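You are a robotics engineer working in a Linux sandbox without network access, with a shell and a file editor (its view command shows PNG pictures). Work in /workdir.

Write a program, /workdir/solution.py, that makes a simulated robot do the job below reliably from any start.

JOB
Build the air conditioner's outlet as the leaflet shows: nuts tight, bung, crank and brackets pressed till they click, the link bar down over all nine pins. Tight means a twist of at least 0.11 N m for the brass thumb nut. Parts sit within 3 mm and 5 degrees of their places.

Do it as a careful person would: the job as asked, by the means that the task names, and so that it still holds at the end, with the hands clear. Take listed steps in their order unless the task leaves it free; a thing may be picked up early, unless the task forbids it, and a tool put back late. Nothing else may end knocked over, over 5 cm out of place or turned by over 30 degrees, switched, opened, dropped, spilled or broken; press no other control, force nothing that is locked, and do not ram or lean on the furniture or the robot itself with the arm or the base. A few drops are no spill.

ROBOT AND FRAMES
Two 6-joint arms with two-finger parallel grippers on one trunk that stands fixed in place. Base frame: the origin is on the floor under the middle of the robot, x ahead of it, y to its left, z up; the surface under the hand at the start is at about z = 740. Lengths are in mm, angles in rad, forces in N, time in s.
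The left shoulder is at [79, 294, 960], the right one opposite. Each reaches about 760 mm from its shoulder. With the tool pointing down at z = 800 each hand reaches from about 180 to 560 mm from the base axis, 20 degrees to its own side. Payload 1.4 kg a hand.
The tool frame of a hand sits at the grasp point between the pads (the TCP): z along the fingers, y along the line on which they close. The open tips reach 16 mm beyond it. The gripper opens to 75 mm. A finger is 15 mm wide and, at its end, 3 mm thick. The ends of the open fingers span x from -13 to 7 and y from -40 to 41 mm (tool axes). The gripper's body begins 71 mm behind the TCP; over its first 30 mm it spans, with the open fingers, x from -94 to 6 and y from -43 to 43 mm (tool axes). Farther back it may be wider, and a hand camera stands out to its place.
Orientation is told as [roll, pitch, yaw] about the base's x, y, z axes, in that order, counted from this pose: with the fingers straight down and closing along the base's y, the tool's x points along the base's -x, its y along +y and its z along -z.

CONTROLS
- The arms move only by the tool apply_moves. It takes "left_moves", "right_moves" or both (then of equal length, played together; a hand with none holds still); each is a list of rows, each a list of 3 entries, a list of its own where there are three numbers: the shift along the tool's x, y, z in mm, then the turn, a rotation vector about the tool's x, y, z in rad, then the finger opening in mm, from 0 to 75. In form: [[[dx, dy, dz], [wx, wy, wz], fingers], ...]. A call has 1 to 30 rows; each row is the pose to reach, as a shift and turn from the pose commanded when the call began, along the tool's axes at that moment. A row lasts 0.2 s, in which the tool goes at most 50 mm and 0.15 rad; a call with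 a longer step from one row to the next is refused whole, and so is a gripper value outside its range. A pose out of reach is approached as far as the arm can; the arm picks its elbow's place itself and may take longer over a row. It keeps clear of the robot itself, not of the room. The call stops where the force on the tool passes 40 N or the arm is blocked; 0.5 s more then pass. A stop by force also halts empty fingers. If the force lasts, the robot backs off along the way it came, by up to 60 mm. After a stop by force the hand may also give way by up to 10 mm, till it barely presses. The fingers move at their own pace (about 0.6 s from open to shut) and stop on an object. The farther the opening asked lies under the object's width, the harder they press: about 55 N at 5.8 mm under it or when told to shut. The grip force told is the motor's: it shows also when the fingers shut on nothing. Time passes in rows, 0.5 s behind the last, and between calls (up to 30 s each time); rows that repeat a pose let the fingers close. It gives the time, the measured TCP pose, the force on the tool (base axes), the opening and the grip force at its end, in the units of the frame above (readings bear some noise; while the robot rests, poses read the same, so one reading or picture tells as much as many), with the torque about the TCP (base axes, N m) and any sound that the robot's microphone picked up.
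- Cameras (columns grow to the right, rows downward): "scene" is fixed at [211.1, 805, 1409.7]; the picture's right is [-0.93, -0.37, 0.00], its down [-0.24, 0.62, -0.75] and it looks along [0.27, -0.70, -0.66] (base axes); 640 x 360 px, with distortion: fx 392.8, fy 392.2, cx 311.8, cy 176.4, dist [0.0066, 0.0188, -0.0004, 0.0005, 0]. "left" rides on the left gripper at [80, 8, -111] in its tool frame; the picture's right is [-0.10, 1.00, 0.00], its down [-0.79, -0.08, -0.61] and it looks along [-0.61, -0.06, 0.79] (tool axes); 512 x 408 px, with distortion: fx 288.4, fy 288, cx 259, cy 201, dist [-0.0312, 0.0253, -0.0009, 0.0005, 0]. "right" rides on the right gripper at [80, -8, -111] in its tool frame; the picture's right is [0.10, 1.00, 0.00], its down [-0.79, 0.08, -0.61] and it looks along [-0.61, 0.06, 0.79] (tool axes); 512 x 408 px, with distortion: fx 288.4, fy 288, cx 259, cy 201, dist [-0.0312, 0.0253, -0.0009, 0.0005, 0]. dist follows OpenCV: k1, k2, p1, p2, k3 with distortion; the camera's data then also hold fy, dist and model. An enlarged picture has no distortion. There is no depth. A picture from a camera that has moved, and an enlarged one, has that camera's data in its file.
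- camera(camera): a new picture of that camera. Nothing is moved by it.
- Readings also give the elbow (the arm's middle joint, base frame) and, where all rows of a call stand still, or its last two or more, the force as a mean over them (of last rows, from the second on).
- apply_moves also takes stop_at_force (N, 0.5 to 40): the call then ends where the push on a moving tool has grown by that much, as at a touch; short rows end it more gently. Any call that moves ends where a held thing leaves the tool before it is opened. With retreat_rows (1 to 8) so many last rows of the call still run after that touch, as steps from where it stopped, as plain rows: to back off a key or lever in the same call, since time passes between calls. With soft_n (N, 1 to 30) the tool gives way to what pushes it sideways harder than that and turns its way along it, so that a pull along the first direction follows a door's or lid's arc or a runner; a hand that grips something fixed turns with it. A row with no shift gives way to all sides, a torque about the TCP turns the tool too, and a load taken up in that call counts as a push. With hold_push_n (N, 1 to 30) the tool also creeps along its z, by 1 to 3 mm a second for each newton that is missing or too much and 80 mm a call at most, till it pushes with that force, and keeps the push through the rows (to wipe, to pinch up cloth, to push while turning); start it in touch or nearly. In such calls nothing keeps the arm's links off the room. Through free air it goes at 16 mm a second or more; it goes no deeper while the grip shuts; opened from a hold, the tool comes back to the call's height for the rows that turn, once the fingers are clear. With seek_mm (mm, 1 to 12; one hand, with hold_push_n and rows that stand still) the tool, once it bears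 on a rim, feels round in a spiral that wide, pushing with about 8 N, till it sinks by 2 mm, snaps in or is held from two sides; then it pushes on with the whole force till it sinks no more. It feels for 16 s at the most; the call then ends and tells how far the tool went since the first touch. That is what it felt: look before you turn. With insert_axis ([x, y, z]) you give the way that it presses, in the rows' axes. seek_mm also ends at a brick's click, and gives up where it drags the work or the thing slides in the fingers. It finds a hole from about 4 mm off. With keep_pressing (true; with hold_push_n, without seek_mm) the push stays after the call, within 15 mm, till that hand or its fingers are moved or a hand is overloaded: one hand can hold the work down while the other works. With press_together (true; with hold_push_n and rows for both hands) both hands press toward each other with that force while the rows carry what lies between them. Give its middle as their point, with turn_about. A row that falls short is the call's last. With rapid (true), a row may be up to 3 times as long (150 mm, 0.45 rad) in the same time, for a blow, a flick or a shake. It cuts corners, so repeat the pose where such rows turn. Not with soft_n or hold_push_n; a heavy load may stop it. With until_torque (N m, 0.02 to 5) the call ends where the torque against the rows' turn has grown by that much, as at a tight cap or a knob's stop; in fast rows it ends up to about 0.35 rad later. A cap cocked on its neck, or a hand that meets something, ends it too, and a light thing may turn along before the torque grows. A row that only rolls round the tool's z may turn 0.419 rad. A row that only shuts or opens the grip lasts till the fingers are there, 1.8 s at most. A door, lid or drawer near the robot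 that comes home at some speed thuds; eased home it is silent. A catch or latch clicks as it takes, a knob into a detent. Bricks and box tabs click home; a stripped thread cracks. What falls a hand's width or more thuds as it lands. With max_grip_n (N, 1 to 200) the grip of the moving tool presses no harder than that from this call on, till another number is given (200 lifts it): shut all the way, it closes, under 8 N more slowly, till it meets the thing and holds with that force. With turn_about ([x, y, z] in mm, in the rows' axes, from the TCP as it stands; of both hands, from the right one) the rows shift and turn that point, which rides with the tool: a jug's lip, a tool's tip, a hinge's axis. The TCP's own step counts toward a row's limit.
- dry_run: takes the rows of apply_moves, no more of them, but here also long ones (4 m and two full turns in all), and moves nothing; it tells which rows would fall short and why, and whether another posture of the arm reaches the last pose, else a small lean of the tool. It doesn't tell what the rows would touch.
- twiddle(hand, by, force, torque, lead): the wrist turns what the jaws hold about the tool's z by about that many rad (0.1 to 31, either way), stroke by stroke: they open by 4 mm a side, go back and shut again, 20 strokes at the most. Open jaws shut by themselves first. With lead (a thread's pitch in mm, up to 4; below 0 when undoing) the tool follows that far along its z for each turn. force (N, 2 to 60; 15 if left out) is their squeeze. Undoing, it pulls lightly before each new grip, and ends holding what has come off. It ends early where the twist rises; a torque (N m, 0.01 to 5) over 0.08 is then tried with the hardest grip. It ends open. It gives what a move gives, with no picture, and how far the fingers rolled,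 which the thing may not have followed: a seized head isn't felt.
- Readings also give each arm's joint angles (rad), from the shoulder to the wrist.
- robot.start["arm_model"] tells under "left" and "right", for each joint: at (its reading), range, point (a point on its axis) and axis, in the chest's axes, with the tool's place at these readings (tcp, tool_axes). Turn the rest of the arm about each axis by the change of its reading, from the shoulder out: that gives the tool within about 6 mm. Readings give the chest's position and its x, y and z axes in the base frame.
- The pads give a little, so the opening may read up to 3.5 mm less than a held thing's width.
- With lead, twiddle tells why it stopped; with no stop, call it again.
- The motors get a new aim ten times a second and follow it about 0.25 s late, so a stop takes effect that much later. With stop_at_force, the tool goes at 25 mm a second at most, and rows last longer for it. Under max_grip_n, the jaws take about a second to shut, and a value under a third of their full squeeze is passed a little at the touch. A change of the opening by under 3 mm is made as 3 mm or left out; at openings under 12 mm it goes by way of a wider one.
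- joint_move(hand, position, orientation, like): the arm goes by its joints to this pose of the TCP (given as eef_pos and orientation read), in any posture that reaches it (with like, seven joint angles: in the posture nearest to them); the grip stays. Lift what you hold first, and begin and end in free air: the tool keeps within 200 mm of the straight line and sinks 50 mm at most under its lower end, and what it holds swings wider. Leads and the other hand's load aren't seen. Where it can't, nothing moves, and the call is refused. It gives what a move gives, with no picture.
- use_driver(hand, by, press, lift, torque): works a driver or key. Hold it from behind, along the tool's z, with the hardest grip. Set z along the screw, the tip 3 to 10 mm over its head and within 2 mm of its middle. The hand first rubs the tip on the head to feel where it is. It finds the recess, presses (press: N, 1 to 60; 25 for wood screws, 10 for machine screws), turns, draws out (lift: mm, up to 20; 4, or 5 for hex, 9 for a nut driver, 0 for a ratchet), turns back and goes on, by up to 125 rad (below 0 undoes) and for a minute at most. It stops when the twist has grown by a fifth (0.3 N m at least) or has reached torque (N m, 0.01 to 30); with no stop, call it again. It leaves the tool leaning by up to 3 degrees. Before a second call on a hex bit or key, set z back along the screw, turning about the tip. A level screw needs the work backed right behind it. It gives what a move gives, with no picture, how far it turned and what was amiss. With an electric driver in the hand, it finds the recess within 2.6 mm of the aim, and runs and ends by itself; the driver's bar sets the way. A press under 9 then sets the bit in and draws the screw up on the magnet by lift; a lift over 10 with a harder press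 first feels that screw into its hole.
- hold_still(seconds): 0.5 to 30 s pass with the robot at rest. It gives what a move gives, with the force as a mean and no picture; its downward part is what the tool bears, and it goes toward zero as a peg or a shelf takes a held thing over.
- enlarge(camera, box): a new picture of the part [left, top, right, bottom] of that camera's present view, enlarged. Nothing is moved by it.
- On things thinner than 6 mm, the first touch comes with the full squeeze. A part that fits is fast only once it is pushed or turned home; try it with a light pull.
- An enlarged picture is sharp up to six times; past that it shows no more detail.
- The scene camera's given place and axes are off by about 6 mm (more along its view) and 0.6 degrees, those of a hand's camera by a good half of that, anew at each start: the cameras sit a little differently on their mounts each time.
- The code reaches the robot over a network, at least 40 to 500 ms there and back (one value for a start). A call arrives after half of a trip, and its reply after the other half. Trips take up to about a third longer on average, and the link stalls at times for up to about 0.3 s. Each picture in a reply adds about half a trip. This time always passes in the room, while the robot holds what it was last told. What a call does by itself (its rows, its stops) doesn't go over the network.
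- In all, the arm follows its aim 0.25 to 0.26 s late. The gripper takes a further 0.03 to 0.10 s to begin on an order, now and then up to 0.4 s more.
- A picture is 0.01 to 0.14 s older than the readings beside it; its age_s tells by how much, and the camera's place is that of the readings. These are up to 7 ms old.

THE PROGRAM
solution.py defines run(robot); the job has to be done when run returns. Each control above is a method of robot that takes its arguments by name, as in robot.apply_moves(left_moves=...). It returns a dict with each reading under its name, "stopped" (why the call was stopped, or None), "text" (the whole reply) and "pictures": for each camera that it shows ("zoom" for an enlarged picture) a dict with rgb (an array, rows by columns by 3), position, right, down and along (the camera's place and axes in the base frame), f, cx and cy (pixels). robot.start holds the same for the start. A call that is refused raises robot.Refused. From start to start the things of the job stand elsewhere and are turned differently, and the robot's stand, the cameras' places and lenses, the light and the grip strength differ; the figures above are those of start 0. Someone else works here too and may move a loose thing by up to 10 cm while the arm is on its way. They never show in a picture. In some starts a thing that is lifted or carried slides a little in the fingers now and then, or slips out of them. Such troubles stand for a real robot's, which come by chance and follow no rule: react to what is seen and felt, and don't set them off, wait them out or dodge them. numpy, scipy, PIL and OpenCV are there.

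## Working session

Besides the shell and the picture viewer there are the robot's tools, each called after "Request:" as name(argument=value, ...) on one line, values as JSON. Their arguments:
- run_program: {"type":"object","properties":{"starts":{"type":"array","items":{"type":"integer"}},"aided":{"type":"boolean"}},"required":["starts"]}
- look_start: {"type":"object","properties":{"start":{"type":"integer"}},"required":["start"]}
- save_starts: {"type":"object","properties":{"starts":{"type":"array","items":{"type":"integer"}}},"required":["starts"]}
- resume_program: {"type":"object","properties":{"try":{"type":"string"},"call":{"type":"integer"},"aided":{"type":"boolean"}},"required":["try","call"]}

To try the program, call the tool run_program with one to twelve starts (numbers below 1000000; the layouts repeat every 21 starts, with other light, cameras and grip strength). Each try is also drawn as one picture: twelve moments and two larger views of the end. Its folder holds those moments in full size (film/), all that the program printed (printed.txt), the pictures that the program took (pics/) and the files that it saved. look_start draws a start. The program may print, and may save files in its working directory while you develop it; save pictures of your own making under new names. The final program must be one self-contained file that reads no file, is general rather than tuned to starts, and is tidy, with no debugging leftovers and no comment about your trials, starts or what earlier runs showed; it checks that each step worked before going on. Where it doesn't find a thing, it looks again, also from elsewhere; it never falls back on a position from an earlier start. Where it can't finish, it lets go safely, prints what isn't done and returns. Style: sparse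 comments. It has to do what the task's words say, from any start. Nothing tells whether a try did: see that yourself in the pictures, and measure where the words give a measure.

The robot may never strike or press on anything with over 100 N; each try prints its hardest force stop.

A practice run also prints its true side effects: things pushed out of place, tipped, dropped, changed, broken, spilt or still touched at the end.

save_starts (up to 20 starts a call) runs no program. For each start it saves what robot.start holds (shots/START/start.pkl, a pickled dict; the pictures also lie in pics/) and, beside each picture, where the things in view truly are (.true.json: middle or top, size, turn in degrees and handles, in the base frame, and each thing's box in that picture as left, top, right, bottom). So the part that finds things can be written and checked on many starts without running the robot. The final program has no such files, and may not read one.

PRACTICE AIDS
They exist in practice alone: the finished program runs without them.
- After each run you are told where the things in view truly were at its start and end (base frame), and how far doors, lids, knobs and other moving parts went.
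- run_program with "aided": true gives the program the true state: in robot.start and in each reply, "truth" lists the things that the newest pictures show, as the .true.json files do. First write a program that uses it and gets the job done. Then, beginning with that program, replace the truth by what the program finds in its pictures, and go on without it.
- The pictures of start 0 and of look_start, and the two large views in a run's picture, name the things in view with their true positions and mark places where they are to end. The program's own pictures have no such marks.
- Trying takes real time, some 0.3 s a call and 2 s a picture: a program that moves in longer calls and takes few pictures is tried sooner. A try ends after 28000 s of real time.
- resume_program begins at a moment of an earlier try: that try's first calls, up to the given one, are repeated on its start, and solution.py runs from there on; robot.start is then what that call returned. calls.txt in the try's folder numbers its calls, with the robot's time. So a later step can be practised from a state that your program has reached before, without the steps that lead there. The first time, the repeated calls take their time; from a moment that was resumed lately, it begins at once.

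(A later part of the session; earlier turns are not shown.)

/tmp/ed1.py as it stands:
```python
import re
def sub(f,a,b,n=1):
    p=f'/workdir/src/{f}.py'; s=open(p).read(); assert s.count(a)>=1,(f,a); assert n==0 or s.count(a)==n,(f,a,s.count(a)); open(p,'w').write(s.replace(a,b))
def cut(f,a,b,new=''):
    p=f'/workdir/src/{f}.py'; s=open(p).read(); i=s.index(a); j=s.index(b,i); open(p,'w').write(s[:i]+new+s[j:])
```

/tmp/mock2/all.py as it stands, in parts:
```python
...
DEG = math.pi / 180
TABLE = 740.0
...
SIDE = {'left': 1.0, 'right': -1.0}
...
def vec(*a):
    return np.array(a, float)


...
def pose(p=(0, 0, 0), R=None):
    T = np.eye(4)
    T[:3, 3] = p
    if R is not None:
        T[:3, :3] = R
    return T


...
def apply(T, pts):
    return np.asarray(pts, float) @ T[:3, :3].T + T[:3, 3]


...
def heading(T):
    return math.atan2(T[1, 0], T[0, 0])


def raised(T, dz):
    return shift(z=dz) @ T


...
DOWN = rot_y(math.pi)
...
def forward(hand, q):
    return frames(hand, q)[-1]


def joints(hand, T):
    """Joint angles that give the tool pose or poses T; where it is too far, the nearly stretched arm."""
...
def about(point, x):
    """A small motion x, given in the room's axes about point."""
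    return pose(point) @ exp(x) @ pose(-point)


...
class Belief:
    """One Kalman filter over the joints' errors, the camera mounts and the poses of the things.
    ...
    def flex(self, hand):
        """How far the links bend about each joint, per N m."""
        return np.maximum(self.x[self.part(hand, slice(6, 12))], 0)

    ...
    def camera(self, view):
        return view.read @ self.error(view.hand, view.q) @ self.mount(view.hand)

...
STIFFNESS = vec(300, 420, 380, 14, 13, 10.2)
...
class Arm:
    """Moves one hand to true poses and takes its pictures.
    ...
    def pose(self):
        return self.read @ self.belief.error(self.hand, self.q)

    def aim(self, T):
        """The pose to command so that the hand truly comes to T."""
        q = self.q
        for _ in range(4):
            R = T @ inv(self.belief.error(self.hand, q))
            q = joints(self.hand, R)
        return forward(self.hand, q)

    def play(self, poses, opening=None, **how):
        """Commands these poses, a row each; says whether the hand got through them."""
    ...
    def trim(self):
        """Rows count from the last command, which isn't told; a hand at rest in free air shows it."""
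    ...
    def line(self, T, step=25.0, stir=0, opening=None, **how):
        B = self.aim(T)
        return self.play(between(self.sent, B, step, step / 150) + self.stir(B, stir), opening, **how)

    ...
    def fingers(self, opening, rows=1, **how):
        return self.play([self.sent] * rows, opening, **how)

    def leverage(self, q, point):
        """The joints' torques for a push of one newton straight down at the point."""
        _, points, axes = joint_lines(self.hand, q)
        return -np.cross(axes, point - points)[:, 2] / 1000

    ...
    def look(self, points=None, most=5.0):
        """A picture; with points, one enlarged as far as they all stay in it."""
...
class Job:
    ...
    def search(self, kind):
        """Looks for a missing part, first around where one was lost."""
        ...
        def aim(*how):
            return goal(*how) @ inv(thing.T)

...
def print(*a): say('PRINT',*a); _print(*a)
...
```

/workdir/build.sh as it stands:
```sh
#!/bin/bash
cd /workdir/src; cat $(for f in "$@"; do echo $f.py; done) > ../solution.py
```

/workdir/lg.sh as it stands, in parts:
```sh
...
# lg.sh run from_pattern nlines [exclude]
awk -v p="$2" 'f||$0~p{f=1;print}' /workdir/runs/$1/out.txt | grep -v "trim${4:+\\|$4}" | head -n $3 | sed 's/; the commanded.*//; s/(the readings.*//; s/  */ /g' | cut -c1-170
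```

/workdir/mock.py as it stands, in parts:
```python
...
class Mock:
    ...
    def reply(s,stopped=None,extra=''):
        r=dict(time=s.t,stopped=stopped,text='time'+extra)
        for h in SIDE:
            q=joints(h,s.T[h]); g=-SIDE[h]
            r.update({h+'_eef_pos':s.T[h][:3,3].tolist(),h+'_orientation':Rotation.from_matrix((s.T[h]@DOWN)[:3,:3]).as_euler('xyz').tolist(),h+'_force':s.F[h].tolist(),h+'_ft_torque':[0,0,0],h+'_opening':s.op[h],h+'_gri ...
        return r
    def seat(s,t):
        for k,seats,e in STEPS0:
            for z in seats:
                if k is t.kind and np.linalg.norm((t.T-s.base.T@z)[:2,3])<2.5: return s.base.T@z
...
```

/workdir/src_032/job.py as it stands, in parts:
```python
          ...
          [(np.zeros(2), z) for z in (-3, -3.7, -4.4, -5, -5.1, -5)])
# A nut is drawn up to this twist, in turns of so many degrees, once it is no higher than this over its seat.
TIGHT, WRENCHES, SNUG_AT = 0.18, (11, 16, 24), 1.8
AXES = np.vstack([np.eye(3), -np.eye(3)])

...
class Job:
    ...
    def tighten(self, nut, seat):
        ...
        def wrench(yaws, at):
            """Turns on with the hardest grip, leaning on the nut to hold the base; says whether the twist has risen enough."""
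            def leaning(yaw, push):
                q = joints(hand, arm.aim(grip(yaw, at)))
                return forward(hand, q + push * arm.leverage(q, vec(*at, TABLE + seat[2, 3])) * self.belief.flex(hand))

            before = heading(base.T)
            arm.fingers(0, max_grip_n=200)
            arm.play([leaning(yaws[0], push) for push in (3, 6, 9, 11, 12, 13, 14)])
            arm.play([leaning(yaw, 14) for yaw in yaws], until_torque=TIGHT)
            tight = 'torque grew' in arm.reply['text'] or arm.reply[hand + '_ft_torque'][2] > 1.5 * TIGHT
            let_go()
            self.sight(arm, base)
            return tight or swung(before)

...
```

```bash
cd /workdir; for r in runs/032_start* runs/028_start*; do echo -n "$r: "; grep 'FITTED' $r/out.txt | awk '{gsub(/\[/,"");gsub(/\]/,""); printf "%s(%d,%d,%s) ", substr($4,1,2), $(NF-4),$(NF-3),$(NF-1)}' | cut -c1-150; echo; done
```

```text
runs/032_start75: bu(519,122,y-89) mo(517,124,y-90) nu(513,120,y-91) nu(513,121,y-93) cr(512,120,y-93) va(515,119,y-93) va(515,119,y-93) va(515,121,y-93) va(514,121,y-9

runs/032_start76: bu(504,-20,y-89) mo(506,-21,y-89) nu(516,-18,y-92) nu(553,-19,y-105) cr(557,-20,y-105) va(550,-19,y-105) va(551,-18,y-105) va(552,-19,y-105) va(553,-1

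runs/032_start77: bu(528,95,y-90) mo(530,95,y-90) nu(535,93,y-97) nu(532,92,y-98) cr(532,92,y-98) va(533,92,y-98) va(533,93,y-98) va(533,93,y-98) va(534,93,y-98) va(530

runs/032_start78: bu(545,93,y-88) mo(548,94,y-88) nu(544,92,y-90) nu(542,93,y-91) cr(542,93,y-91) va(543,94,y-91) va(543,94,y-90) va(542,93,y-91) va(543,93,y-91) va(540

runs/032_start79: bu(514,69,y-89) mo(517,70,y-90) nu(514,71,y-90) nu(513,73,y-90) cr(513,73,y-90) va(513,73,y-90) va(513,73,y-90) va(513,73,y-90) va(514,73,y-90) va(510

runs/032_start80: bu(559,96,y-89) mo(560,97,y-89) nu(559,94,y-90) nu(557,94,y-91) cr(555,92,y-91) va(556,92,y-91) va(555,93,y-91) va(554,95,y-91) va(554,95,y-91) va(550

runs/032_start81: bu(475,102,y-90) mo(474,102,y-90) nu(471,102,y-90) nu(472,104,y-91) cr(473,104,y-92) va(472,105,y-91) va(473,105,y-91) va(473,106,y-91) va(473,106,y-9

runs/032_start82: bu(521,28,y-87) mo(523,28,y-88) nu(517,26,y-89) nu(516,24,y-89) cr(516,24,y-89) va(515,26,y-89) va(516,27,y-89) va(516,27,y-89) va(517,28,y-89) va(514

runs/032_start83: bu(526,100,y-90) mo(528,102,y-90) nu(524,103,y-90) nu(520,102,y-92) cr(520,102,y-92) va(522,103,y-92) va(522,102,y-91) va(522,102,y-91) va(522,102,y-9

runs/032_start86: bu(611,6,y-93) mo(614,5,y-92) nu(611,6,y-95) nu(609,14,y-96) cr(614,16,y-96) va(607,14,y-96) va(607,14,y-96) va(607,14,y-96) va(608,15,y-96) va(606,13

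runs/032_start87: bu(541,-39,y-95) mo(542,-41,y-95) nu(543,-43,y-95) nu(543,-41,y-96) cr(544,-42,y-96) va(545,-40,y-95) va(542,-39,y-96) va(542,-39,y-96) va(542,-39,y-9

runs/032_start89: bu(501,62,y-96) mo(501,64,y-96) nu(499,62,y-97) nu(512,70,y-99) cr(511,67,y-99) va(511,67,y-99) va(511,68,y-99) va(511,69,y-99) va(511,69,y-99) va(513

runs/028_start63: bu(513,50,y-87) mo(517,53,y-87) nu(512,49,y-88) nu(515,49,y-90) cr(517,48,y-91) va(516,49,y-91) va(516,50,y-91) va(516,50,y-91) va(516,50,y-91) va(514

runs/028_start64: bu(473,103,y-90) mo(474,104,y-90) nu(473,99,y-90) nu(474,99,y-90) cr(475,98,y-90) va(474,98,y-90) va(474,99,y-90) va(473,100,y-90) va(475,100,y-90) va

runs/028_start65: bu(561,0,y-91) mo(570,-3,y-90) nu(562,1,y-91) nu(571,5,y-90) cr(562,3,y-91) va(560,4,y-91) va(561,5,y-91) va(561,5,y-91) va(562,5,y-91) va(560,4,y-91)

runs/028_start66: bu(542,-40,y-95) mo(543,-41,y-95) nu(566,-43,y-105) nu(565,-43,y-105) cr(566,-43,y-105) va(565,-42,y-105) va(565,-41,y-105) va(565,-41,y-105) va(565,-

runs/028_start67: bu(505,-65,y90) mo(505,-65,y90) nu(506,-66,y90) nu(509,-70,y89) cr(509,-69,y89) va(510,-71,y88) va(510,-71,y88) va(510,-71,y88) va(510,-71,y88) va(508

runs/028_start68: bu(499,58,y-95) mo(500,61,y-96) nu(497,57,y-96) nu(497,55,y-96) cr(498,56,y-97) va(485,31,y-96) va(472,-88,y-96) va(473,-87,y-96) va(536,-223,y-121) v

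runs/028_start69: bu(505,-22,y-89) mo(504,-23,y-90) nu(505,-23,y-89) nu(505,-21,y-89) cr(507,-21,y-90) va(506,-18,y-90) va(504,-17,y-90) va(506,-19,y-89) va(507,-19,y-8

runs/028_start70: bu(533,-45,y-86) mo(537,-46,y-86) nu(545,-47,y-90) nu(546,-46,y-91) cr(545,-46,y-91) va(544,-45,y-90) va(544,-44,y-90) va(545,-45,y-90) va(545,-44,y-9

runs/028_start71: bu(457,34,y-86) mo(458,32,y-87) nu(472,35,y-92) nu(472,35,y-93) cr(472,35,y-93) va(470,35,y-92) va(471,35,y-92) va(470,36,y-92) va(471,37,y-92) va(472

runs/028_start72: bu(509,114,y-90) mo(510,112,y-90) nu(508,111,y-91) nu(509,110,y-92) cr(508,110,y-92) va(509,111,y-91) va(509,111,y-91) va(509,112,y-91) va(509,112,y-9

runs/028_start73: 
runs/028_start74: bu(471,51,y-91) mo(470,51,y-91) nu(472,49,y-92) nu(472,48,y-92) cr(473,48,y-92) va(472,51,y-92) va(472,51,y-92) va(471,51,y-92) va(472,51,y-92) va(470
```

```bash
cd /workdir; cat > t_wr.py <<'E'
import re,glob,sys
for f in sorted(sum((glob.glob('runs/%s_start*/out.txt'%r) for r in sys.argv[1:]),[])):
    L=open(f).read().split('\n'); on=False
    for l in L:
        if 'FIT nut' in l: on=True; seq=[]; b=None
        if not on: continue
        m=re.search(r'measure nut \[\s*(\S+)\s+(\S+)\s+(\S+?)\s*\].*base \[.*\] (\S+)$',l)
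        if m: b=float(m[4]); h=float(m[3]); seq.append('h%.1f b%.1f'%(h,b)) if seq and seq[-1].startswith(('W','S')) else None
        m=re.search(r"turn \{'until_torque': (\S+)\} (\S+) (\d+) F.* M \[.*, (\S+)\] w",l)
        if m:
            if m[1]=='0.09' and m[2]=='False': seq.append('Stop@h%.1f,b%.1f'%(h,b))
            if m[1]!='0.09': seq.append('W%s%s(M%s)'%(m[3],'' if m[2]=='True' else '!',m[4]))
        if 'FITTED nut' in l:
            on=False; print(f[5:16],' '.join(seq),'=>',l.split()[-2],'last b',b)
E
python t_wr.py 027 028 032 | cut -c1-170
```

```text
028_start63 Stop@h25.2,b-87.1 W9(M0.08) h25.4 b-87.2 W12(M0.03) h25.3 b-87.1 W17(M0.05) h25.4 b-87.1 Stop@h25.1,b-87.3 W9(M0.1) h25.3 b-87.4 W12(M0.07) h25.2 b-87.4 W17(M
028_start63 Stop@h23.5,b-88.7 W9(M0.21) h23.7 b-88.8 W12!(M-0.02) => y-90 last b -88.9
028_start64 Stop@h26.1,b-90.4 h23.8 b-91.5 Stop@h23.8,b-91.5 W9(M0.09) h23.9 b-91.6 W12!(M-0.06) => y-90 last b -90.1
028_start64 Stop@h23.9,b-90.1 W9!(M-0.08) => y-90 last b -90.1
028_start65 Stop@h29.1,b-90.6 h29.0 b-90.3 Stop@h24.1,b-90.9 W9!(M-0.06) => y-91 last b -90.9
028_start65 Stop@h24.6,b-90.5 W9!(M0.01) => y-90 last b -90.5
028_start66 Stop@h24.6,b-95.1 W9(M0.18) => y-105 last b -95.1
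028_start66 Stop@h24.0,b-104.9 W9!(M-0.07) => y-105 last b -104.9
028_start67 Stop@h24.3,b89.8 h24.0 b89.9 W9!(M0.0) => y90 last b 89.9
028_start67 Stop@h24.3,b88.9 h23.8 b88.9 W9(M0.19) h24.4 b88.7 W12!(M-0.06) => y89 last b 88.6
028_start68 Stop@h24.2,b-96.0 h23.8 b-96.1 W9(M0.11) h23.9 b-96.6 W12(M0.09) h23.9 b-96.7 W17!(M-0.01) => y-96 last b -96.9
028_start68 Stop@h23.8,b-96.3 W9(M0.2) h23.9 b-96.3 W12!(M-0.04) => y-96 last b -96.4
028_start69 Stop@h24.1,b-89.4 W9!(M0.01) => y-89 last b -89.4
028_start69 Stop@h24.2,b-89.1 W9!(M-0.08) => y-89 last b -89.1
028_start70 Stop@h23.9,b-85.7 W9!(M0.03) => y-90 last b -85.7
028_start70 Stop@h25.6,b-90.4 h25.3 b-91.0 Stop@h24.5,b-90.4 W9!(M0.03) => y-91 last b -90.4
028_start71 Stop@h23.3,b-86.2 W9(M0.17) => y-92 last b -86.2
028_start71 Stop@h23.5,b-92.6 W9!(M0.06) => y-93 last b -92.6
028_start72 Stop@h24.1,b-90.6 W9!(M0.03) => y-91 last b -90.6
028_start72 Stop@h24.2,b-90.7 h23.8 b-90.8 W9!(M0.08) => y-92 last b -90.8
028_start74 Stop@h24.2,b-91.4 h23.7 b-91.3 W9(M0.09) h23.8 b-91.6 W12!(M-0.03) => y-92 last b -91.7
028_start74 Stop@h24.0,b-92.1 W9!(M-0.07) => y-92 last b -92.1
032_start75 Stop@h24.2,b-90.3 W9!(M-0.08) => y-91 last b -90.3
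032_start75 Stop@h24.1,b-91.0 W9(M0.15) h24.2 b-92.7 W12!(M0.0) => y-93 last b -92.8
032_start76 Stop@h24.2,b-89.2 W9(M0.15) => y-92 last b -89.2
032_start76 Stop@h24.5,b-91.9 W9(M0.19) h23.8 b-92.2 W12(M0.23) => y-105 last b -92.1
032_start77 Stop@h24.2,b-90.8 W9(M0.24) => y-97 last b -90.8
032_start77 Stop@h24.2,b-97.6 h23.9 b-97.8 W9(M0.04) h23.9 b-98.0 W12(M0.06) h24.0 b-98.1 W17!(M0.02) => y-98 last b -98.1
032_start78 Stop@h24.2,b-89.6 W9!(M0.03) => y-90 last b -89.6
032_start78 Stop@h24.5,b-90.3 W9!(M-0.08) => y-91 last b -90.3
032_start79 Stop@h24.1,b-89.8 W9!(M-0.1) => y-90 last b -89.8
032_start79 Stop@h24.3,b-90.2 h24.1 b-90.1 W9!(M0.06) => y-90 last b -90.1
032_start80 Stop@h24.1,b-90.3 W9!(M-0.02) => y-90 last b -90.3
032_start80 Stop@h24.6,b-90.8 W9!(M-0.03) => y-91 last b -90.8
032_start81 Stop@h23.8,b-90.6 W9(M0.25) h24.1 b-90.7 W12!(M-0.09) => y-90 last b -90.7
032_start81 Stop@h24.4,b-90.7 h23.9 b-90.5 W9!(M0.01) => y-91 last b -90.5
032_start82 Stop@h24.8,b-88.1 W9!(M-0.02) => y-89 last b -88.1
032_start82 Stop@h24.3,b-88.7 h24.0 b-88.6 W9(M0.26) h24.0 b-88.6 W12!(M-0.01) => y-89 last b -88.8
032_start83 Stop@h24.4,b-90.2 W9!(M-0.08) => y-90 last b -90.2
032_start83 Stop@h24.3,b-91.1 W9!(M-0.03) => y-92 last b -91.1
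032_start86 Stop@h23.9,b-94.7 W9!(M0.0) => y-95 last b -94.7
032_start86 Stop@h24.3,b-95.7 W9!(M-0.04) => y-96 last b -95.7
032_start87 Stop@h24.2,b-95.2 W9(M0.13) h24.3 b-95.5 W12(M0.15) h24.4 b-95.4 W17!(M-0.02) => y-95 last b -95.6
032_start87 Stop@h24.5,b-95.5 W9!(M-0.03) => y-96 last b -95.5
032_start89 Stop@h24.0,b-96.5 W9(M0.27) h23.9 b-96.5 W12!(M-0.07) => y-97 last b -96.7
032_start89 Stop@h24.7,b-96.1 h24.2 b-95.9 W9(M0.14) => y-99 last b -95.9
```

```bash
cd /workdir; cat src/parts.py | sed -n '1,192p' | cut -c1-200 | grep -n -i -A14 '^BASE\b\|^def base\|^TASKS\|^STEPS' | head -70
```

```text
17:def base_shape():
18-    solids = [block(-205, 205, -63, 63.3, 3.9, 4.2), block(-205, 111.9, 2, 24, 4.2, RAIL_TOP),
19-              block(-205, 111.7, 60.2, 63.35, 4.2, 22.4), rod(9.1, 4.2, 13.1, DRAIN)]
20-    holes = [level(circle(4.3, 16, (x, RAIL_Y)), RAIL_TOP) for x in VANE_X] + [level(circle(5.2, 20, DRAIN), 13.1)]
21-    for x, y in SOCKETS:
22-        solids.append(block(x - 9, x + 9, y - 15.9, y + 15.9, 4.2, 15, 2))
23-        holes.append(level(oblong(x - 4.3, x + 4.3, y - 10.3, y + 10.3), 15))
24-    for x in STUD_X:
25-        solids += [rod(5.9, 4.2, 22, (x, RAIL_Y)), turned([(2.55, 22), (2.55, 37), (2.0, 37.9)], (x, RAIL_Y))]
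26-    return Shape(solids, holes, 2.5)
27-
28-
29-def vane_shape():
30-    blade = np.array([[21.3, 12.1], [21.3, 55.6], [1.9, 55.6], [-22.8, 43.7], [-24.85, 39.5], [-24.85, 19.2],
31-                      [-19.9, 12.1]])
--
145:BASE = Kind('base', base_shape(), PALE, **LARGE)
146-LEAFLET = Kind('leaflet', leaflet_shape(), PALE, blur=(3, 3, 3, 1, 1, 1), scale_blur=0.02)
147-RACK = Kind('rack', rack_shape(), WOOD, turn=180, **ROUGH)
148-VANE_BLOCK = Kind('vane block', vane_block_shape(), WOOD, turn=180, blur=(0.2, 0.2, 0.2, 0.1, 0.1, 0.1), scale_blur=0.003)
149-PARTS_BLOCK = Kind('parts block', parts_block_shape(), WOOD, **ROUGH)
150-BAR = Kind('link bar', bar_shape(), BLUE, **LONG)
151-LOUVRE = Kind('louvre', louvre_shape(), PALE, turn=180, **LONG)
152-BUNG = Kind('bung', bung_shape(), RED, ups=ANY_WAY + ((0.88, 0, 0.48),), turn=0)
153-MOTOR = Kind('motor', motor_shape(), PALE)
154-NUT = Kind('nut', nut_shape(), BRASS, 2, ANY_WAY + ((0.8, 0, 0.6),), turn=0)
155-CRANK = Kind('crank', crank_shape(), ORANGE,
156-             ups=[(0, 0, 1)] + [(math.sin(a * DEG), math.cos(a * DEG), 0) for a in (96, -96, 60, -60, 30, -30, 0)] +
157-             [(0, -0.89, 0.46), (0, 0.42, -0.89)])
158-VANE = Kind('vane', vane_shape(), DARK, 8, ((0, 0, 1), (0.98, 0.13, -0.15), (-0.98, 0.13, -0.15)), dark=1,
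159-            propped=[(x, y, 0) for x in (-0.6, 0, 0.6) for y in (-1, 1)])
--
182:STEPS = ((BUNG, [shift(*DRAIN, 5.6)], 7.5),
183-         (MOTOR, [shift(MOTOR_X, RAIL_Y, 3.9)], 15.8),
184-         (NUT, [shift(x, RAIL_Y, 23.3) for x in STUD_X], 14.6),
185-         (CRANK, [shift(MOTOR_X, RAIL_Y, 25.6)], 9.3),
186-         (VANE, [shift(x, RAIL_Y, 5) for x in VANE_X[3::-1]], 10.0),
187-         (VANE, [shift(x, RAIL_Y, 5) for x in VANE_X[:3:-1]], 10.0),
188-         (BAR, [shift(-13.5, RAIL_Y + 17, 60.8)], 11.2),
189-         (BRACKET, [shift(x, y, 4.7) for x, y in SOCKETS], 10.3),
190-         (LOUVRE, [shift(0, SOCKETS[0][1], 26.9)], 12.8))
191-Task = collections.namedtuple('Task', 'kind seat entry')
192:TASKS = [Task(kind, seat, entry) for kind, seats, entry in STEPS for seat in seats]
```

```bash
cd /workdir; grep -h "until_torque': 0.18" runs/032_start*/out.txt runs/028_start*/out.txt | sed 's/  */ /g; s/turn {.until_torque.: 0.18}//' | grep True; echo; grep -h "until_torque': 0.18" runs/032_start*/out.txt | sed 's/  */ /g; s/turn {.until_torque.: 0.18}//' | grep False | head -20; cat src/kin.py | grep -n -A12 'def flex\|def joint_lines'; grep -n -B1 -A8 'def flex' src/belief.py
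```

```text
1194 c534  True 9 F [3.1 1.4 0.6] M [0.06, -0.13, 0.15] w 17.5 50.1 yaw39
 560 c277  True 9 F [-0.7 -0.4 1.9] M [0.0, 0.06, 0.15] w 17.5 55.4 yaw84
 855 c407  True 9 F [ 2.1 -0.1 1.1] M [0.1, -0.04, 0.19] w 17.5 54.8 yaw-79
 884 c424  True 12 F [0.5 1.4 0.1] M [-0.08, -0.1, 0.23] w 17.8 55.7 yaw83
 699 c318  True 9 F [-5.7 -2.9 0.7] M [0.08, -0.15, 0.24] w 18.0 51.9 yaw31
1094 c487  True 9 F [9.7 3.5 1.3] M [-0.07, 0.25, 0.04] w 18.5 48.1 yaw95
1117 c501  True 12 F [9.2 3.2 2. ] M [0.01, 0.1, 0.06] w 18.0 46.4 yaw89
 592 c254  True 9 F [4.8 3. 1.7] M [-0.07, 0.07, 0.25] w 17.7 54.3 yaw101
1138 c524  True 9 F [-3.8 -0.5 2.3] M [-0.12, -0.11, 0.26] w 17.8 55.5 yaw98
 733 c348  True 9 F [ 4.5 0.1 -0.3] M [0.02, 0.02, 0.13] w 17.7 53.4 yaw88
 756 c363  True 12 F [4.7 1.9 3.1] M [-0.05, 0.05, 0.15] w 17.6 47.3 yaw88
 597 c276  True 9 F [-8.8 -4.4 4.2] M [0.04, -0.27, 0.27] w 17.6 56.1 yaw77
 964 c436  True 9 F [1.6 2.3 0.4] M [-0.04, 0.02, 0.14] w 17.8 50.4 yaw103
 595 c273  True 9 F [-6.2 -2.3 1. ] M [0.06, -0.17, 0.08] w 17.7 51.8 yaw55
 620 c288  True 12 F [-3. -2.7 1.7] M [0.04, -0.01, 0.03] w 18.3 48.0 yaw97
 644 c303  True 17 F [-4.3 -2.2 0.5] M [-0.01, -0.17, 0.05] w 18.6 48.6 yaw89
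 672 c319  True 9 F [-10.5 -4.3 0. ] M [0.07, -0.19, 0.1] w 17.4 54.9 yaw53
 700 c336  True 12 F [7.8 4.3 1.4] M [-0.16, 0.3, 0.07] w 18.6 51.0 yaw97
 731 c354  True 17 F [-9.3 -3.7 0.7] M [0.07, -0.2, 0.04] w 18.3 50.4 yaw89
 764 c373  True 9 F [-1.5 0.1 1.2] M [-0.07, -0.07, 0.15] w 17.4 55.3 yaw54
 790 c389  True 12 F [2.9 3.2 3.2] M [-0.15, 0.16, 0.04] w 18.6 48.0 yaw97
 820 c407  True 17 F [-5.2 -2. 1.5] M [0.0, -0.24, 0.06] w 18.6 51.9 yaw89
1167 c557  True 9 F [-4.9 -1.9 1.3] M [0.15, 0.04, 0.21] w 17.7 54.9 yaw78
 577 c280  True 9 F [7.4 4.2 1.5] M [0.04, -0.03, 0.09] w 17.5 54.4 yaw100
 713 c382  True 9 F [-3.1 -0.7 -0.3] M [0.05, -0.19, 0.18] w 17.6 54.2 yaw48
1009 c498  True 9 F [-3.3 -0.1 2.5] M [0.2, 0.09, 0.19] w 17.9 52.5 yaw59
 580 c255  True 9 F [7.2 4.8 0.6] M [-0.2, 0.28, 0.11] w 17.7 55.3 yaw110
 608 c271  True 12 F [-5.4 -3. 1.1] M [0.1, -0.03, 0.09] w 17.7 49.2 yaw105
 971 c424  True 9 F [-5.5 -2.6 4.6] M [-0.03, -0.16, 0.2] w 17.7 53.4 yaw81
 629 c301  True 9 F [-5.8 -3. 3. ] M [0.05, -0.1, 0.17] w 17.8 50.2 yaw124
 627 c291  True 9 F [-8.5 -4. 2.3] M [0.03, -0.28, 0.09] w 18.1 52.3 yaw110

 837 c380  False 9 F [-1.1 -1.5 -0.5] M [0.12, -0.01, -0.08] w 17.6 49.8 yaw34
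1218 c549  False 12 F [-6.6 -3.3 0.1] M [0.08, -0.07, 0.0] w 18.7 49.8 yaw108
1137 c515  False 17 F [ 2. 1.2 -0.5] M [0.02, 0.01, 0.02] w 18.7 49.9 yaw104
 806 c409  False 9 F [0.8 0.2 0.2] M [0.05, -0.03, 0.03] w 17.3 55.0 yaw64
1185 c594  False 9 F [5.5 3.4 1.9] M [0.04, 0.15, -0.08] w 17.3 55.3 yaw-36
 648 c269  False 9 F [-0.8 -0.7 0.5] M [0.02, -0.05, -0.1] w 17.6 49.8 yaw87
1009 c409  False 9 F [-5. -2.5 0.3] M [0.07, -0.08, 0.06] w 18.0 49.8 yaw102
 812 c402  False 9 F [-4.8 -2.8 0. ] M [0.1, -0.06, -0.02] w 17.4 50.2 yaw49
1286 c623  False 9 F [4.8 3.4 2.1] M [-0.09, 0.05, -0.03] w 17.4 49.8 yaw-39
 614 c268  False 12 F [-5.9 -3.3 0.1] M [0.04, -0.02, -0.09] w 18.7 52.9 yaw122
 964 c406  False 9 F [-0.7 -1. -0.6] M [-0.01, -0.14, 0.01] w 18.4 52.8 yaw107
 790 c375  False 9 F [3.7 0.5 1.1] M [0.07, 0.01, -0.02] w 17.4 58.0 yaw-40
1157 c538  False 12 F [ 1.9 -0.3 1.5] M [-0.01, 0.07, -0.01] w 17.4 55.1 yaw104
 734 c336  False 9 F [2.2 2.5 2.7] M [-0.03, 0.0, -0.08] w 17.5 52.9 yaw-15
1060 c486  False 9 F [4.3 2. 0.8] M [-0.11, 0.09, -0.03] w 17.5 53.0 yaw-16
 739 c387  False 9 F [-4.2 -1.5 -0.4] M [0.04, -0.03, 0.0] w 17.4 56.7 yaw54
1170 c600  False 9 F [-2.5 0.4 -0.8] M [0.09, -0.21, -0.04] w 17.6 56.7 yaw37
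 781 c378  False 17 F [1.4 0.4 0.8] M [0.01, 0.02, -0.02] w 17.6 44.7 yaw83
1104 c521  False 9 F [-6.3 -0.7 0. ] M [-0.11, -0.09, -0.03] w 17.6 55.8 yaw74
 621 c291  False 12 F [4.9 3.3 1.7] M [-0.18, 0.23, -0.07] w 18.7 51.0 yaw144
71-
72:    def flex(self, hand):
73-        """How far the links bend about each joint, per N m."""
74-        return np.maximum(self.x[self.part(hand, slice(6, 12))], 0)
75-
76-    def error(self, hand, q):
77-        """The true tool pose in the axes of the pose that is read."""
78-        x = self.x[self.part(hand)]
79-        dq = (self.terms(hand, q) * x[:30].reshape(5, 6)).sum(0)
80-        return inv(forward(hand, q)) @ about(root(hand), x[self.ROOT]) @ forward(hand, q + dq)
```

```bash
cd /workdir; sed -n '420,426p' runs/032_start76/calls.txt | cut -c1-150; sed -n '1,72p' src/belief.py
```

```text
420 875.3 s apply_moves
421 876.9 s apply_moves
422 877.7 s apply_moves
423 879.7 s apply_moves
424 884.3 s apply_moves
425 885.3 s apply_moves
426 887.1 s apply_moves


# ---------------------------------------------------------------- where the hands and things truly are

LINK_MASS = (1.0, 1.0, 0.4, 0.35, 0.9)
LINK_CENTRE = ((0, 0, 132), (-50, 0, 120), (0, 0, 60), (0, 0, 20), (15, 0, 70))
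JOINT_AXIS = (2, 1, 1, 1, 0, 2)


def joint_lines(hand, q):
    F = frames(hand, q)
    return F, np.array([f[:3, 3] for f in F[:6]]), np.array([f[:3, k] for f, k in zip(F, JOINT_AXIS)])


def weight_torque(hand, q):
    F, points, axes = joint_lines(hand, q)
    torque = np.zeros(6)
    for i, (mass, centre) in enumerate(zip(LINK_MASS, LINK_CENTRE)):
        arm = apply(F[i + 1], centre) - points[:i + 2]
        torque[:i + 2] += 9.81e-3 * mass * (arm[:, 0] * axes[:i + 2, 1] - arm[:, 1] * axes[:i + 2, 0])
    return torque


def about(point, x):
    """A small motion x, given in the room's axes about point."""
    return pose(point) @ exp(x) @ pose(-point)


def carried(R, origin, p):
    """How p moves with a small motion that is given in the axes R about origin."""
    return np.block([[R, np.cross(R.T, p - origin).T], [np.zeros((3, 3)), R]])


class Belief:
    """One Kalman filter over the joints' errors, the camera mounts and the poses of the things.

    A joint's error is an offset, a sag under weight, a once-a-turn ripple and a local rest that
    fades as the arm moves on; the arm's foot may be off as well."""

    SIZE = 42
    LOCAL, ROOT, MOUNT = slice(24, 30), slice(30, 36), slice(36, 42)
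    LOCAL_SPREAD, KEEP = vec(0.08, 0.07, 0.09, 0.15, 0.15, 0.15) * DEG, vec(0.88, 0.96, 0.97, 0.96, 0.93, 0.93)
    MEAN = np.concatenate([vec(0, 0.4, -0.3, 1, 0, 0) * DEG, vec(0, 0.02, 0.1, 0.3, 0.75, 0.2) * DEG, np.zeros(18),
                           vec(0, 0, 0.5, 0, -0.65, 0) * MM_DEG, np.zeros(6)])
    SPREAD = np.concatenate([vec(0.35, 0.2, 0.2, 2, 1.3, 2.3) * DEG, vec(0, 0.02, 0.03, 0.08, 0.2, 0.8) * DEG,
                             np.full(12, 0.12 * DEG), LOCAL_SPREAD, vec(12, 10, 2, 0.15, 0.15, 0.3) * MM_DEG,
                             vec(3.5, 2.5, 4, 0.3, 0.3, 0.3) * MM_DEG])

    def __init__(self, start):
        self.told = {hand: inv(read_pose(hand, start)) @ camera_pose(start['pictures'][hand]) for hand in SIDE}
        self.first = {hand: i * self.SIZE for i, hand in enumerate(SIDE)}
        self.x = np.concatenate([self.MEAN, self.MEAN, np.zeros(len(SMALL))])
        self.P = np.diag(np.concatenate([self.SPREAD, self.SPREAD, np.full(len(SMALL), 0.01)]) ** 2)
        self.q = {hand: read_joints(hand, start) for hand in SIDE}
        self.things = []
        for hand, q in self.q.items():
            T = forward(hand, q)
            J = self.hand_motion(hand, q, T[:3, 3])[:3]
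            J[:, self.part(hand, self.MOUNT)] = 0
            S, noise = J @ self.P @ J.T, np.eye(3) * 4.0 ** 2
            self.learn(J, S + noise, T[:3, 3] - (T @ self.error(hand, q))[:3, 3], 0)

    def part(self, hand, which=slice(0, SIZE)):
        return slice(self.first[hand] + which.start, self.first[hand] + which.stop)

    def fade(self, hand, q):
        return math.exp(-np.linalg.norm(q - self.q[hand]) / 0.6)

    def terms(self, hand, q):
        return np.array([np.ones(6), weight_torque(hand, q), np.sin(q), np.cos(q), np.full(6, self.fade(hand, q))])

    def flex(self, hand):
```

```bash
cd /workdir; cat > src/x12.py <<'E'

def run(robot):
    B=Belief(robot.start); hand=min(SIDE,key=lambda h: robot.start[h+'_eef_pos'][2]); arm=Arm(robot,hand,B); arm.opening=0
    arm.trim(); T0=arm.pose(); c=apply(T0,(0,0,8.5)); point=c-vec(0,0,10)
    def leaning(yaw,push):
        q=joints(hand,arm.aim(about(c,vec(0,0,0,0,0,-yaw*DEG))@T0))
        return forward(hand,q+push*arm.leverage(q,point)*(1/STIFFNESS+B.flex(hand)))
    def say(*a): print(*a,'F',arm.force,'M',arm.reply[hand+'_ft_torque'],(arm.read[:3,3]).round(1),'yaw%.1f'%(heading(arm.read@DOWN)/DEG),[l[:100] for l in arm.reply['text'].split('\n') if not l.startswith(('left','right','chest','time'))])
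    say('start'); arm.look()
    arm.play([leaning(0,p) for p in (2,4,6,8,10,12)]); say('lean'); arm.look()
    for a in range(0,24,3):
        arm.play([leaning(a+d,12) for d in (1,2,3)]); say('turn',a+3); arm.look()
        if 'crack' in arm.reply['text']: break
    arm.play([leaning(a+3,p) for p in (8,4,0)]); say('off')
    arm.fingers(29,2); arm.line(raised(arm.pose(),30),8,2); arm.look()
E
./build.sh kin see parts belief arm x12
```

```text
(no output)
```

Request:
resume_program(try="032_start76", call=422)

```text
start 76: the program crashed; ended at 878 s after 0 calls; force stops 0; side effects: ao nut1 is still touched; picture: runs/033_start76/film.png
truly, at the start (base frame, mm): air outlet base middle [504.0, -15.0, 759.0], turned -90.0 degrees; vane middle [316.0, 434.0, 774.0], turned -170.0 degrees; vane middle [261.0, 322.0, 774.0], turned -18.0 degrees; vane middle [407.0, 312.0, 778.0], turned -90.0 degrees; vane middle [261.0, 211.0, 774.0], turned 102.0 degrees; vane middle [697.0, 333.0, 774.0], turned -127.0 degrees; vane middle [506.0, 399.0, 774.0], turned 108.0 degrees; vane middle [361.0, 405.0, 774.0], turned 159.0 degrees; vane middle [631.0, 76.0, 774.0], turned -6.0 degrees; swing motor middle [716.0, -298.0, 755.0], turned 60.0 degrees; link bar middle [313.0, 20.0, 763.0], turned -90.0 degrees; louvre middle [386.0, 20.0, 763.0], turned -90.0 degrees; drain bung middle [636.0, -237.0, 749.0], turned -63.0 degrees; brass thumb nut middle [541.0, -386.0, 747.0], turned 122.0 degrees; brass thumb nut middle [273.0, -307.0, 747.0], turned -42.0 degrees; louvre bracket middle [257.0, -165.0, 746.0], turned 132.0 degrees
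truly, at the end (base frame, mm): air outlet base middle [510.0, -12.0, 759.0], turned -92.0 degrees; vane middle [316.0, 434.0, 774.0], turned -170.0 degrees; vane middle [261.0, 322.0, 774.0], turned -18.0 degrees; vane middle [407.0, 312.0, 778.0], turned -90.0 degrees; vane middle [261.0, 211.0, 774.0], turned 102.0 degrees; vane middle [697.0, 333.0, 774.0], turned -127.0 degrees; vane middle [506.0, 399.0, 774.0], turned 108.0 degrees; vane middle [361.0, 405.0, 774.0], turned 159.0 degrees; vane middle [631.0, 76.0, 774.0], turned -6.0 degrees; swing motor middle [517.0, -170.0, 759.0], turned -92.0 degrees; link bar middle [313.0, 20.0, 763.0], turned -90.0 degrees; louvre middle [386.0, 20.0, 763.0], turned -90.0 degrees; drain bung middle [552.0, 6.0, 754.0], turned -80.0 degrees; brass thumb nut middle [518.0, -145.0, 770.0], turned -72.0 degrees; brass thumb nut middle [516.0, -196.0, 770.0], turned -145.0 degrees; parts block middle [449.0, -297.0, 753.0], turned -90.0 degrees
Traceback (most recent call last):
  File "solution.py", line 1107, in run
    B=Belief(robot.start); hand=min(SIDE,key=lambda h: robot.start[h+'_eef_pos'][2]); arm=Arm(robot,hand,B); arm.opening=0
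  File "solution.py", line 759, in __init__
    self.told = {hand: inv(read_pose(hand, start)) @ camera_pose(start['pictures'][hand]) for hand in SIDE}
                                                                 ~~~~~~~~~~~~~~~~~^^^^^^
KeyError: 'left'
```

```bash
cd /workdir; python - <<'E'
p='src/x12.py'; s=open(p).read()
s=s.replace("def run(robot):\n","def run(robot):\n    robot.start['pictures']={h:robot.camera(camera=h)['pictures'][h] for h in SIDE}\n")
open(p,'w').write(s)
E
./build.sh kin see parts belief arm x12
```

```text
(no output)
```

Request:
resume_program(try="032_start76", call=422)

```text
start 76: the program ran to its end; ended at 895 s after 25 calls; force stops 0; side effects: none; picture: runs/034_start76/film.png
truly, at the start (base frame, mm): air outlet base middle [504.0, -15.0, 759.0], turned -90.0 degrees; vane middle [316.0, 434.0, 774.0], turned -170.0 degrees; vane middle [261.0, 322.0, 774.0], turned -18.0 degrees; vane middle [407.0, 312.0, 778.0], turned -90.0 degrees; vane middle [261.0, 211.0, 774.0], turned 102.0 degrees; vane middle [697.0, 333.0, 774.0], turned -127.0 degrees; vane middle [506.0, 399.0, 774.0], turned 108.0 degrees; vane middle [361.0, 405.0, 774.0], turned 159.0 degrees; vane middle [631.0, 76.0, 774.0], turned -6.0 degrees; swing motor middle [716.0, -298.0, 755.0], turned 60.0 degrees; link bar middle [313.0, 20.0, 763.0], turned -90.0 degrees; louvre middle [386.0, 20.0, 763.0], turned -90.0 degrees; drain bung middle [636.0, -237.0, 749.0], turned -63.0 degrees; brass thumb nut middle [541.0, -386.0, 747.0], turned 122.0 degrees; brass thumb nut middle [273.0, -307.0, 747.0], turned -42.0 degrees; louvre bracket middle [257.0, -165.0, 746.0], turned 132.0 degrees
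truly, at the end (base frame, mm): air outlet base middle [536.0, -13.0, 759.0], turned -100.0 degrees; vane middle [316.0, 434.0, 774.0], turned -170.0 degrees; vane middle [261.0, 322.0, 774.0], turned -18.0 degrees; vane middle [407.0, 312.0, 778.0], turned -90.0 degrees; vane middle [261.0, 211.0, 774.0], turned 102.0 degrees; vane middle [697.0, 333.0, 774.0], turned -127.0 degrees; vane middle [506.0, 399.0, 774.0], turned 108.0 degrees; vane middle [361.0, 405.0, 774.0], turned 159.0 degrees; vane middle [631.0, 76.0, 774.0], turned -6.0 degrees; swing motor middle [522.0, -170.0, 759.0], turned -99.0 degrees; link bar middle [313.0, 20.0, 763.0], turned -90.0 degrees; louvre middle [386.0, 20.0, 763.0], turned -90.0 degrees; drain bung middle [581.0, 0.0, 754.0], turned -88.0 degrees; brass thumb nut middle [527.0, -145.0, 770.0], turned -80.0 degrees; brass thumb nut middle [518.0, -196.0, 770.0], turned -169.0 degrees; parts block middle [449.0, -297.0, 753.0], turned -90.0 degrees
start F [0.  0.9 0.5] M [0.08, -0.11, 0.05] [ 520.5 -198.4  776.1] yaw99.6 []
lean F [-1.1 -1.   9.4] M [0.11, -0.16, 0.07] [ 520.  -198.2  774.5] yaw99.8 []
turn 3 F [3.3 0.6 9.6] M [-0.02, -0.25, 0.3] [ 520.  -198.4  774.5] yaw98.2 []
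turn 6 F [ 2.   0.5 10.4] M [-0.05, -0.14, 0.27] [ 519.8 -198.7  774.3] yaw95.5 []
turn 9 F [1.3 2.1 9.2] M [-0.08, -0.1, 0.32] [ 520.  -198.6  774.5] yaw92.6 []
turn 12 F [-6.7 -0.5  9.6] M [-0.06, -0.44, 0.37] [ 520.8 -198.   774.1] yaw89.4 []
turn 15 F [3.  1.5 9.4] M [-0.11, -0.05, 0.36] [ 520.8 -198.3  774.5] yaw87.2 []
turn 18 F [-3.5  0.3  8.1] M [-0.21, -0.34, 0.28] [ 521.5 -198.1  774.2] yaw83.6 []
turn 21 F [5.2 1.2 8.6] M [-0.02, -0.14, 0.47] [ 522.3 -198.1  774.2] yaw81.2 []
turn 24 F [4.5 1.1 8.2] M [-0.08, -0.34, 0.25] [ 522.3 -198.4  774. ] yaw78.1 []
off F [ 1.6 -0.3 -0.3] M [-0.1, -0.08, 0.18] [ 521.7 -198.7  775.8] yaw76.6 []
```

```bash
cd /workdir; cat > /tmp/e.py <<'E'
exec(open('/tmp/ed1.py').read())
sub('job','''                return forward(hand, q + push * arm.leverage(q, vec(*at, TABLE + seat[2, 3])) * self.belief.flex(hand))
''','''                torque = push * arm.leverage(q, vec(*at, TABLE + seat[2, 3]))
                return forward(hand, q + torque * (1 / STIFFNESS + self.belief.flex(hand)))
''')
sub('job','''            arm.play([leaning(yaws[0], push) for push in (3, 6, 9, 11, 12, 13, 14)])
            arm.play([leaning(yaw, 14) for yaw in yaws], until_torque=TIGHT)
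            tight = 'torque grew' in arm.reply['text'] or arm.reply[hand + '_ft_torque'][2] > 1.5 * TIGHT
''','''            arm.play([leaning(yaws[0], push) for push in np.linspace(2, LEAN, 8)])
            arm.play([leaning(yaw, LEAN) for yaw in yaws], until_torque=TIGHT)
            tight = 'torque grew' in arm.reply['text'] or arm.reply[hand + '_ft_torque'][2] > 1.7 * TIGHT
            arm.line(arm.pose(), 3, 3)
''')
sub('job','''# A nut is drawn up to this twist, in turns of so many degrees, once it is no higher than this over its seat.
TIGHT, WRENCHES, SNUG_AT = 0.18, (11, 16, 24), 1.8
''','''# A nut is drawn up to this twist, under this push, in turns of so many degrees, once it is no higher than this over its seat.
TIGHT, LEAN, WRENCHES, SNUG_AT = 0.18, 16.0, (11, 14, 17), 1.8
''')
E
python /tmp/e.py
grep -n 'PRINT' runs/032_start89/out.txt runs/032_start75/out.txt runs/032_start86/out.txt runs/032_start82/out.txt runs/032_start78/out.txt runs/032_start87/out.txt | cut -c1-130
```

```text
runs/032_start89/out.txt:148: 257 c129 PRINT again: the nut does not lie as it did
runs/032_start89/out.txt:152: 263 c132 PRINT again: the nut is not where it seemed to be
runs/032_start89/out.txt:772:1477 c723 PRINT again: the arm was stopped
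runs/032_start89/out.txt:783:1496 c733 PRINT again: the arm was stopped
runs/032_start89/out.txt:794:1516 c743 PRINT again: the arm was stopped
runs/032_start89/out.txt:805:1535 c753 PRINT again: the arm was stopped
runs/032_start89/out.txt:816:1554 c763 PRINT again: the arm was stopped
runs/032_start75/out.txt:824:1662 c788 PRINT again: the vane does not get to its place as it is held
runs/032_start75/out.txt:1098:2052 c995 PRINT again: the link bar does not go in
runs/032_start75/out.txt:1349:2451 c1190 PRINT again: the bracket is not where it seemed to be
runs/032_start86/out.txt:560:1180 c608 PRINT again: the crank is not where it seemed to be
runs/032_start86/out.txt:1215:1986 c1118 PRINT again: the bracket does not lie as it did
runs/032_start82/out.txt:69: 163 c74 PRINT again: the bung has turned in the fingers
runs/032_start82/out.txt:366: 803 c384 PRINT again: the nut does not lie as it did
runs/032_start82/out.txt:371: 807 c386 PRINT again: the nut is not where it seemed to be
runs/032_start78/out.txt:404: 818 c418 PRINT again: the nut does not lie as it did
runs/032_start78/out.txt:408: 820 c420 PRINT again: the nut is not where it seemed to be
runs/032_start87/out.txt:214: 360 c186 PRINT again: the nut is not where it seemed to be
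```

```bash
cd /workdir; sed -n '745,850p' runs/032_start89/out.txt | grep -v trim | sed 's/; the commanded.*//; s/(the readings.*//; s/  */ /g' | cut -c1-190 | head -60; grep '!' runs/032_start86/out.txt | grep -i 'stop' | grep -v torque | cut -c1-250
```

```text
1444 c706 v254 held vane 0.87/14 s0 [-0.1 -0. 0.1 0.1 -0.1 -0. ] 
1444 c706 at [-0.5 0.6 10.8] [ 0.1 0.3 -0.1] F [ 3. -2.2 0.3]
1444 c706 misfit [ 0.8 10.9]
1447 c708 v255 see base 0.92/100 s0 [-0.4 -0.2 0.8 0.3 -0. 0.3] 
1447 c708 v255 held vane 0.98/14 s0 [ 0.1 -0. 0. 0.2 -0.1 -0.1] 
1447 c708 at [ 0.1 -0. 3.9] [-0.3 0. 0.1] F [ 5.4 -3.7 -0.9]
1447 c708 misfit [0.5 3.2]
1449 c709 placed F [ 3.2 -1.5 0.1]
1449 c709 release w 1.7
1453 c712 v256 see base 0.95/151 s1 [-0.4 -0.9 -0. -0.1 0. -0.3] 
1453 c713 v257 see base 0.96/114 s1 [-0. -0.1 0.1 -0. -0. 0.1] 
1453 c713 v257 see vane 0.85/102 s0 [-0. 0.3 -0.3 0. 0.5 0. ] 
1453 c713 measure vane [14.8 12.9 4.7] [-0.4 -0. 0. ] ray [-0. -5.5 8.3] base [511.8 66.5] -99.0
1453 c713 misfit [ 0.3 -0.2]
1453 c713 misfit [ 0.3 -0.2]
1453 c713 FITTED vane base [511.8 66.5 739.4] y-99 t0
1453 c713 FIT vane [-25. 13. 5.] cpu162
1462 c716 v258 see vane block 1.00/61 s1 [-0.7 -0.4 -0. -0. 0. 0. ] 
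1462 c717 v259 see vane 0.85/108 s1 [-0. 0. 1.4 0.1 0.4 0. ] 
1462 c717 examine vane True [197. 206.6 740. ] y0 t0 w1.35
1462 c717 carry vane left w46.5 cost5.6 from [195.9 205. 787.5] y-180 t10 to [527.1 90.6 791.9] y81 t10 base
1471 c720 v260 see vane 0.00/0 s0 [ 0. 0. 0. -0. -0. 0.] BAD
1474 c722 v261 see vane 0.00/0 s0 [ 0. 0. 0. -0. -0. 0.] BAD
1477 c723 ! l F [-0.1 0.9 1. ] M [0.03, 0.03, -0.01] z797.1 w 60.1 left hand out of reach, approached as far as the arm can: row 8 (row 8: the arm would meet the robot's body; short by 5.0 m
1477 c723 PRINT again: the arm was stopped
1481 c726 v262 see vane block 1.00/60 s2 [-0.3 -1.5 -0.4 -0.1 0. -0.1] 
1481 c727 v263 see vane 0.85/104 s0 [ 0.1 -0.1 0.2 0.2 0.4 0. ] 
1481 c727 examine vane True [196.7 206.7 740. ] y0 t0 w1.37
1481 c727 carry vane left w46.5 cost6.4 from [195.6 205. 787.5] y-180 t10 to [527.1 90.6 791.9] y81 t10 base
1490 c730 v264 see vane 0.00/0 s0 [ 0. 0. 0. 0. 0. -0.] BAD
1493 c732 v265 see vane 0.00/0 s0 [ 0. 0. 0. 0. 0. -0.] BAD
1496 c733 ! l F [-0.6 0.4 1.2] M [0.02, -0.02, 0.0] z798.0 w 60.1 left hand out of reach, approached as far as the arm can: row 8 (row 8: the arm would meet the robot's body; short by 5.0 mm
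1496 c733 PRINT again: the arm was stopped
1500 c736 v266 see vane block 1.00/61 s1 [-0.5 -1.1 -0.2 -0.1 0. -0.1] 
1500 c737 v267 see vane 0.87/105 s0 [ 0.1 -0.1 0.2 0.1 0.4 0. ] 
1500 c737 examine vane True [196.7 206.5 740. ] y0 t0 w1.36
1500 c737 carry vane left w46.5 cost7.2 from [195.6 204.8 787.5] y-180 t10 to [527.1 90.6 791.9] y81 t10 base
1510 c740 v268 see vane 0.00/0 s0 [ 0. 0. 0. -0. -0. -0.] BAD
1513 c742 v269 see vane 0.00/0 s0 [ 0. 0. 0. -0. -0. -0.] BAD
1516 c743 ! l F [-0.3 -0.4 1.4] M [-0.01, 0.01, 0.01] z797.0 w 60.1 left hand out of reach, approached as far as the arm can: row 8 (row 8: the arm would meet the robot's body; short by 5.0 
1516 c743 PRINT again: the arm was stopped
1520 c746 v270 see vane block 1.00/62 s1 [-0.5 -0.7 -0.1 -0.1 0. 0. ] 
1520 c747 v271 see vane 0.86/104 s0 [ 0.1 -0.1 0.1 0.1 0.4 0. ] 
1520 c747 examine vane True [196.8 206.6 740. ] y0 t0 w1.37
1520 c747 carry vane left w46.5 cost8.0 from [195.7 204.9 787.5] y-180 t10 to [527.1 90.6 791.9] y81 t10 base
1529 c750 v272 see vane 0.00/0 s0 [ 0. 0. 0. -0. -0. 0.] BAD
1532 c752 v273 see vane 0.00/0 s0 [ 0. 0. 0. -0. -0. 0.] BAD
1535 c753 ! l F [-0.3 0.3 1.3] M [0.05, 0.01, -0.02] z797.2 w 60.1 left hand out of reach, approached as far as the arm can: row 8 (row 8: the arm would meet the robot's body; short by 5.0 m
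1535 c753 PRINT again: the arm was stopped
1539 c756 v274 see vane block 1.00/61 s1 [-0.6 -0.5 0. -0. 0. -0. ] 
1539 c757 v275 see vane 0.87/103 s0 [ 0.1 -0.1 0.2 0. 0.5 0. ] 
1539 c757 examine vane True [196.7 206.5 740. ] y0 t0 w1.37
1539 c757 carry vane left w46.5 cost8.8 from [195.6 204.8 787.5] y-180 t10 to [527.1 90.6 791.9] y81 t10 base
1548 c760 v276 see vane 0.00/0 s0 [ 0. 0. 0. 0. -0. -0.] BAD
1551 c762 v277 see vane 0.00/0 s0 [ 0. 0. 0. 0. -0. -0.] BAD
1554 c763 ! l F [-0.2 0.3 1.5] M [-0.06, 0.08, -0.02] z797.2 w 60.1 left hand out of reach, approached as far as the arm can: row 8 (row 8: the arm would meet the robot's body; short by 6.0 
1554 c763 PRINT again: the arm was stopped
1558 c766 v278 see vane block 1.00/60 s1 [-0.7 -0.5 -0.3 -0.1 0.1 -0. ] 
1558 c767 v279 see vane 0.85/104 s0 [ 0.2 -0.1 -0.1 0.1 0.4 0. ] 
1558 c767 examine vane True [196.8 206.6 740. ] y0 t0 w1.37
 398 c222     ! r F [8.8 1.4 0.6] M [-0.07, 0.06, -0.05] z815.5 w 28.6 stopped in row 6 (right hand): the force on the tool passed its limit at 40 N (the readings are from after the stop); the commanded pose is now the me
```

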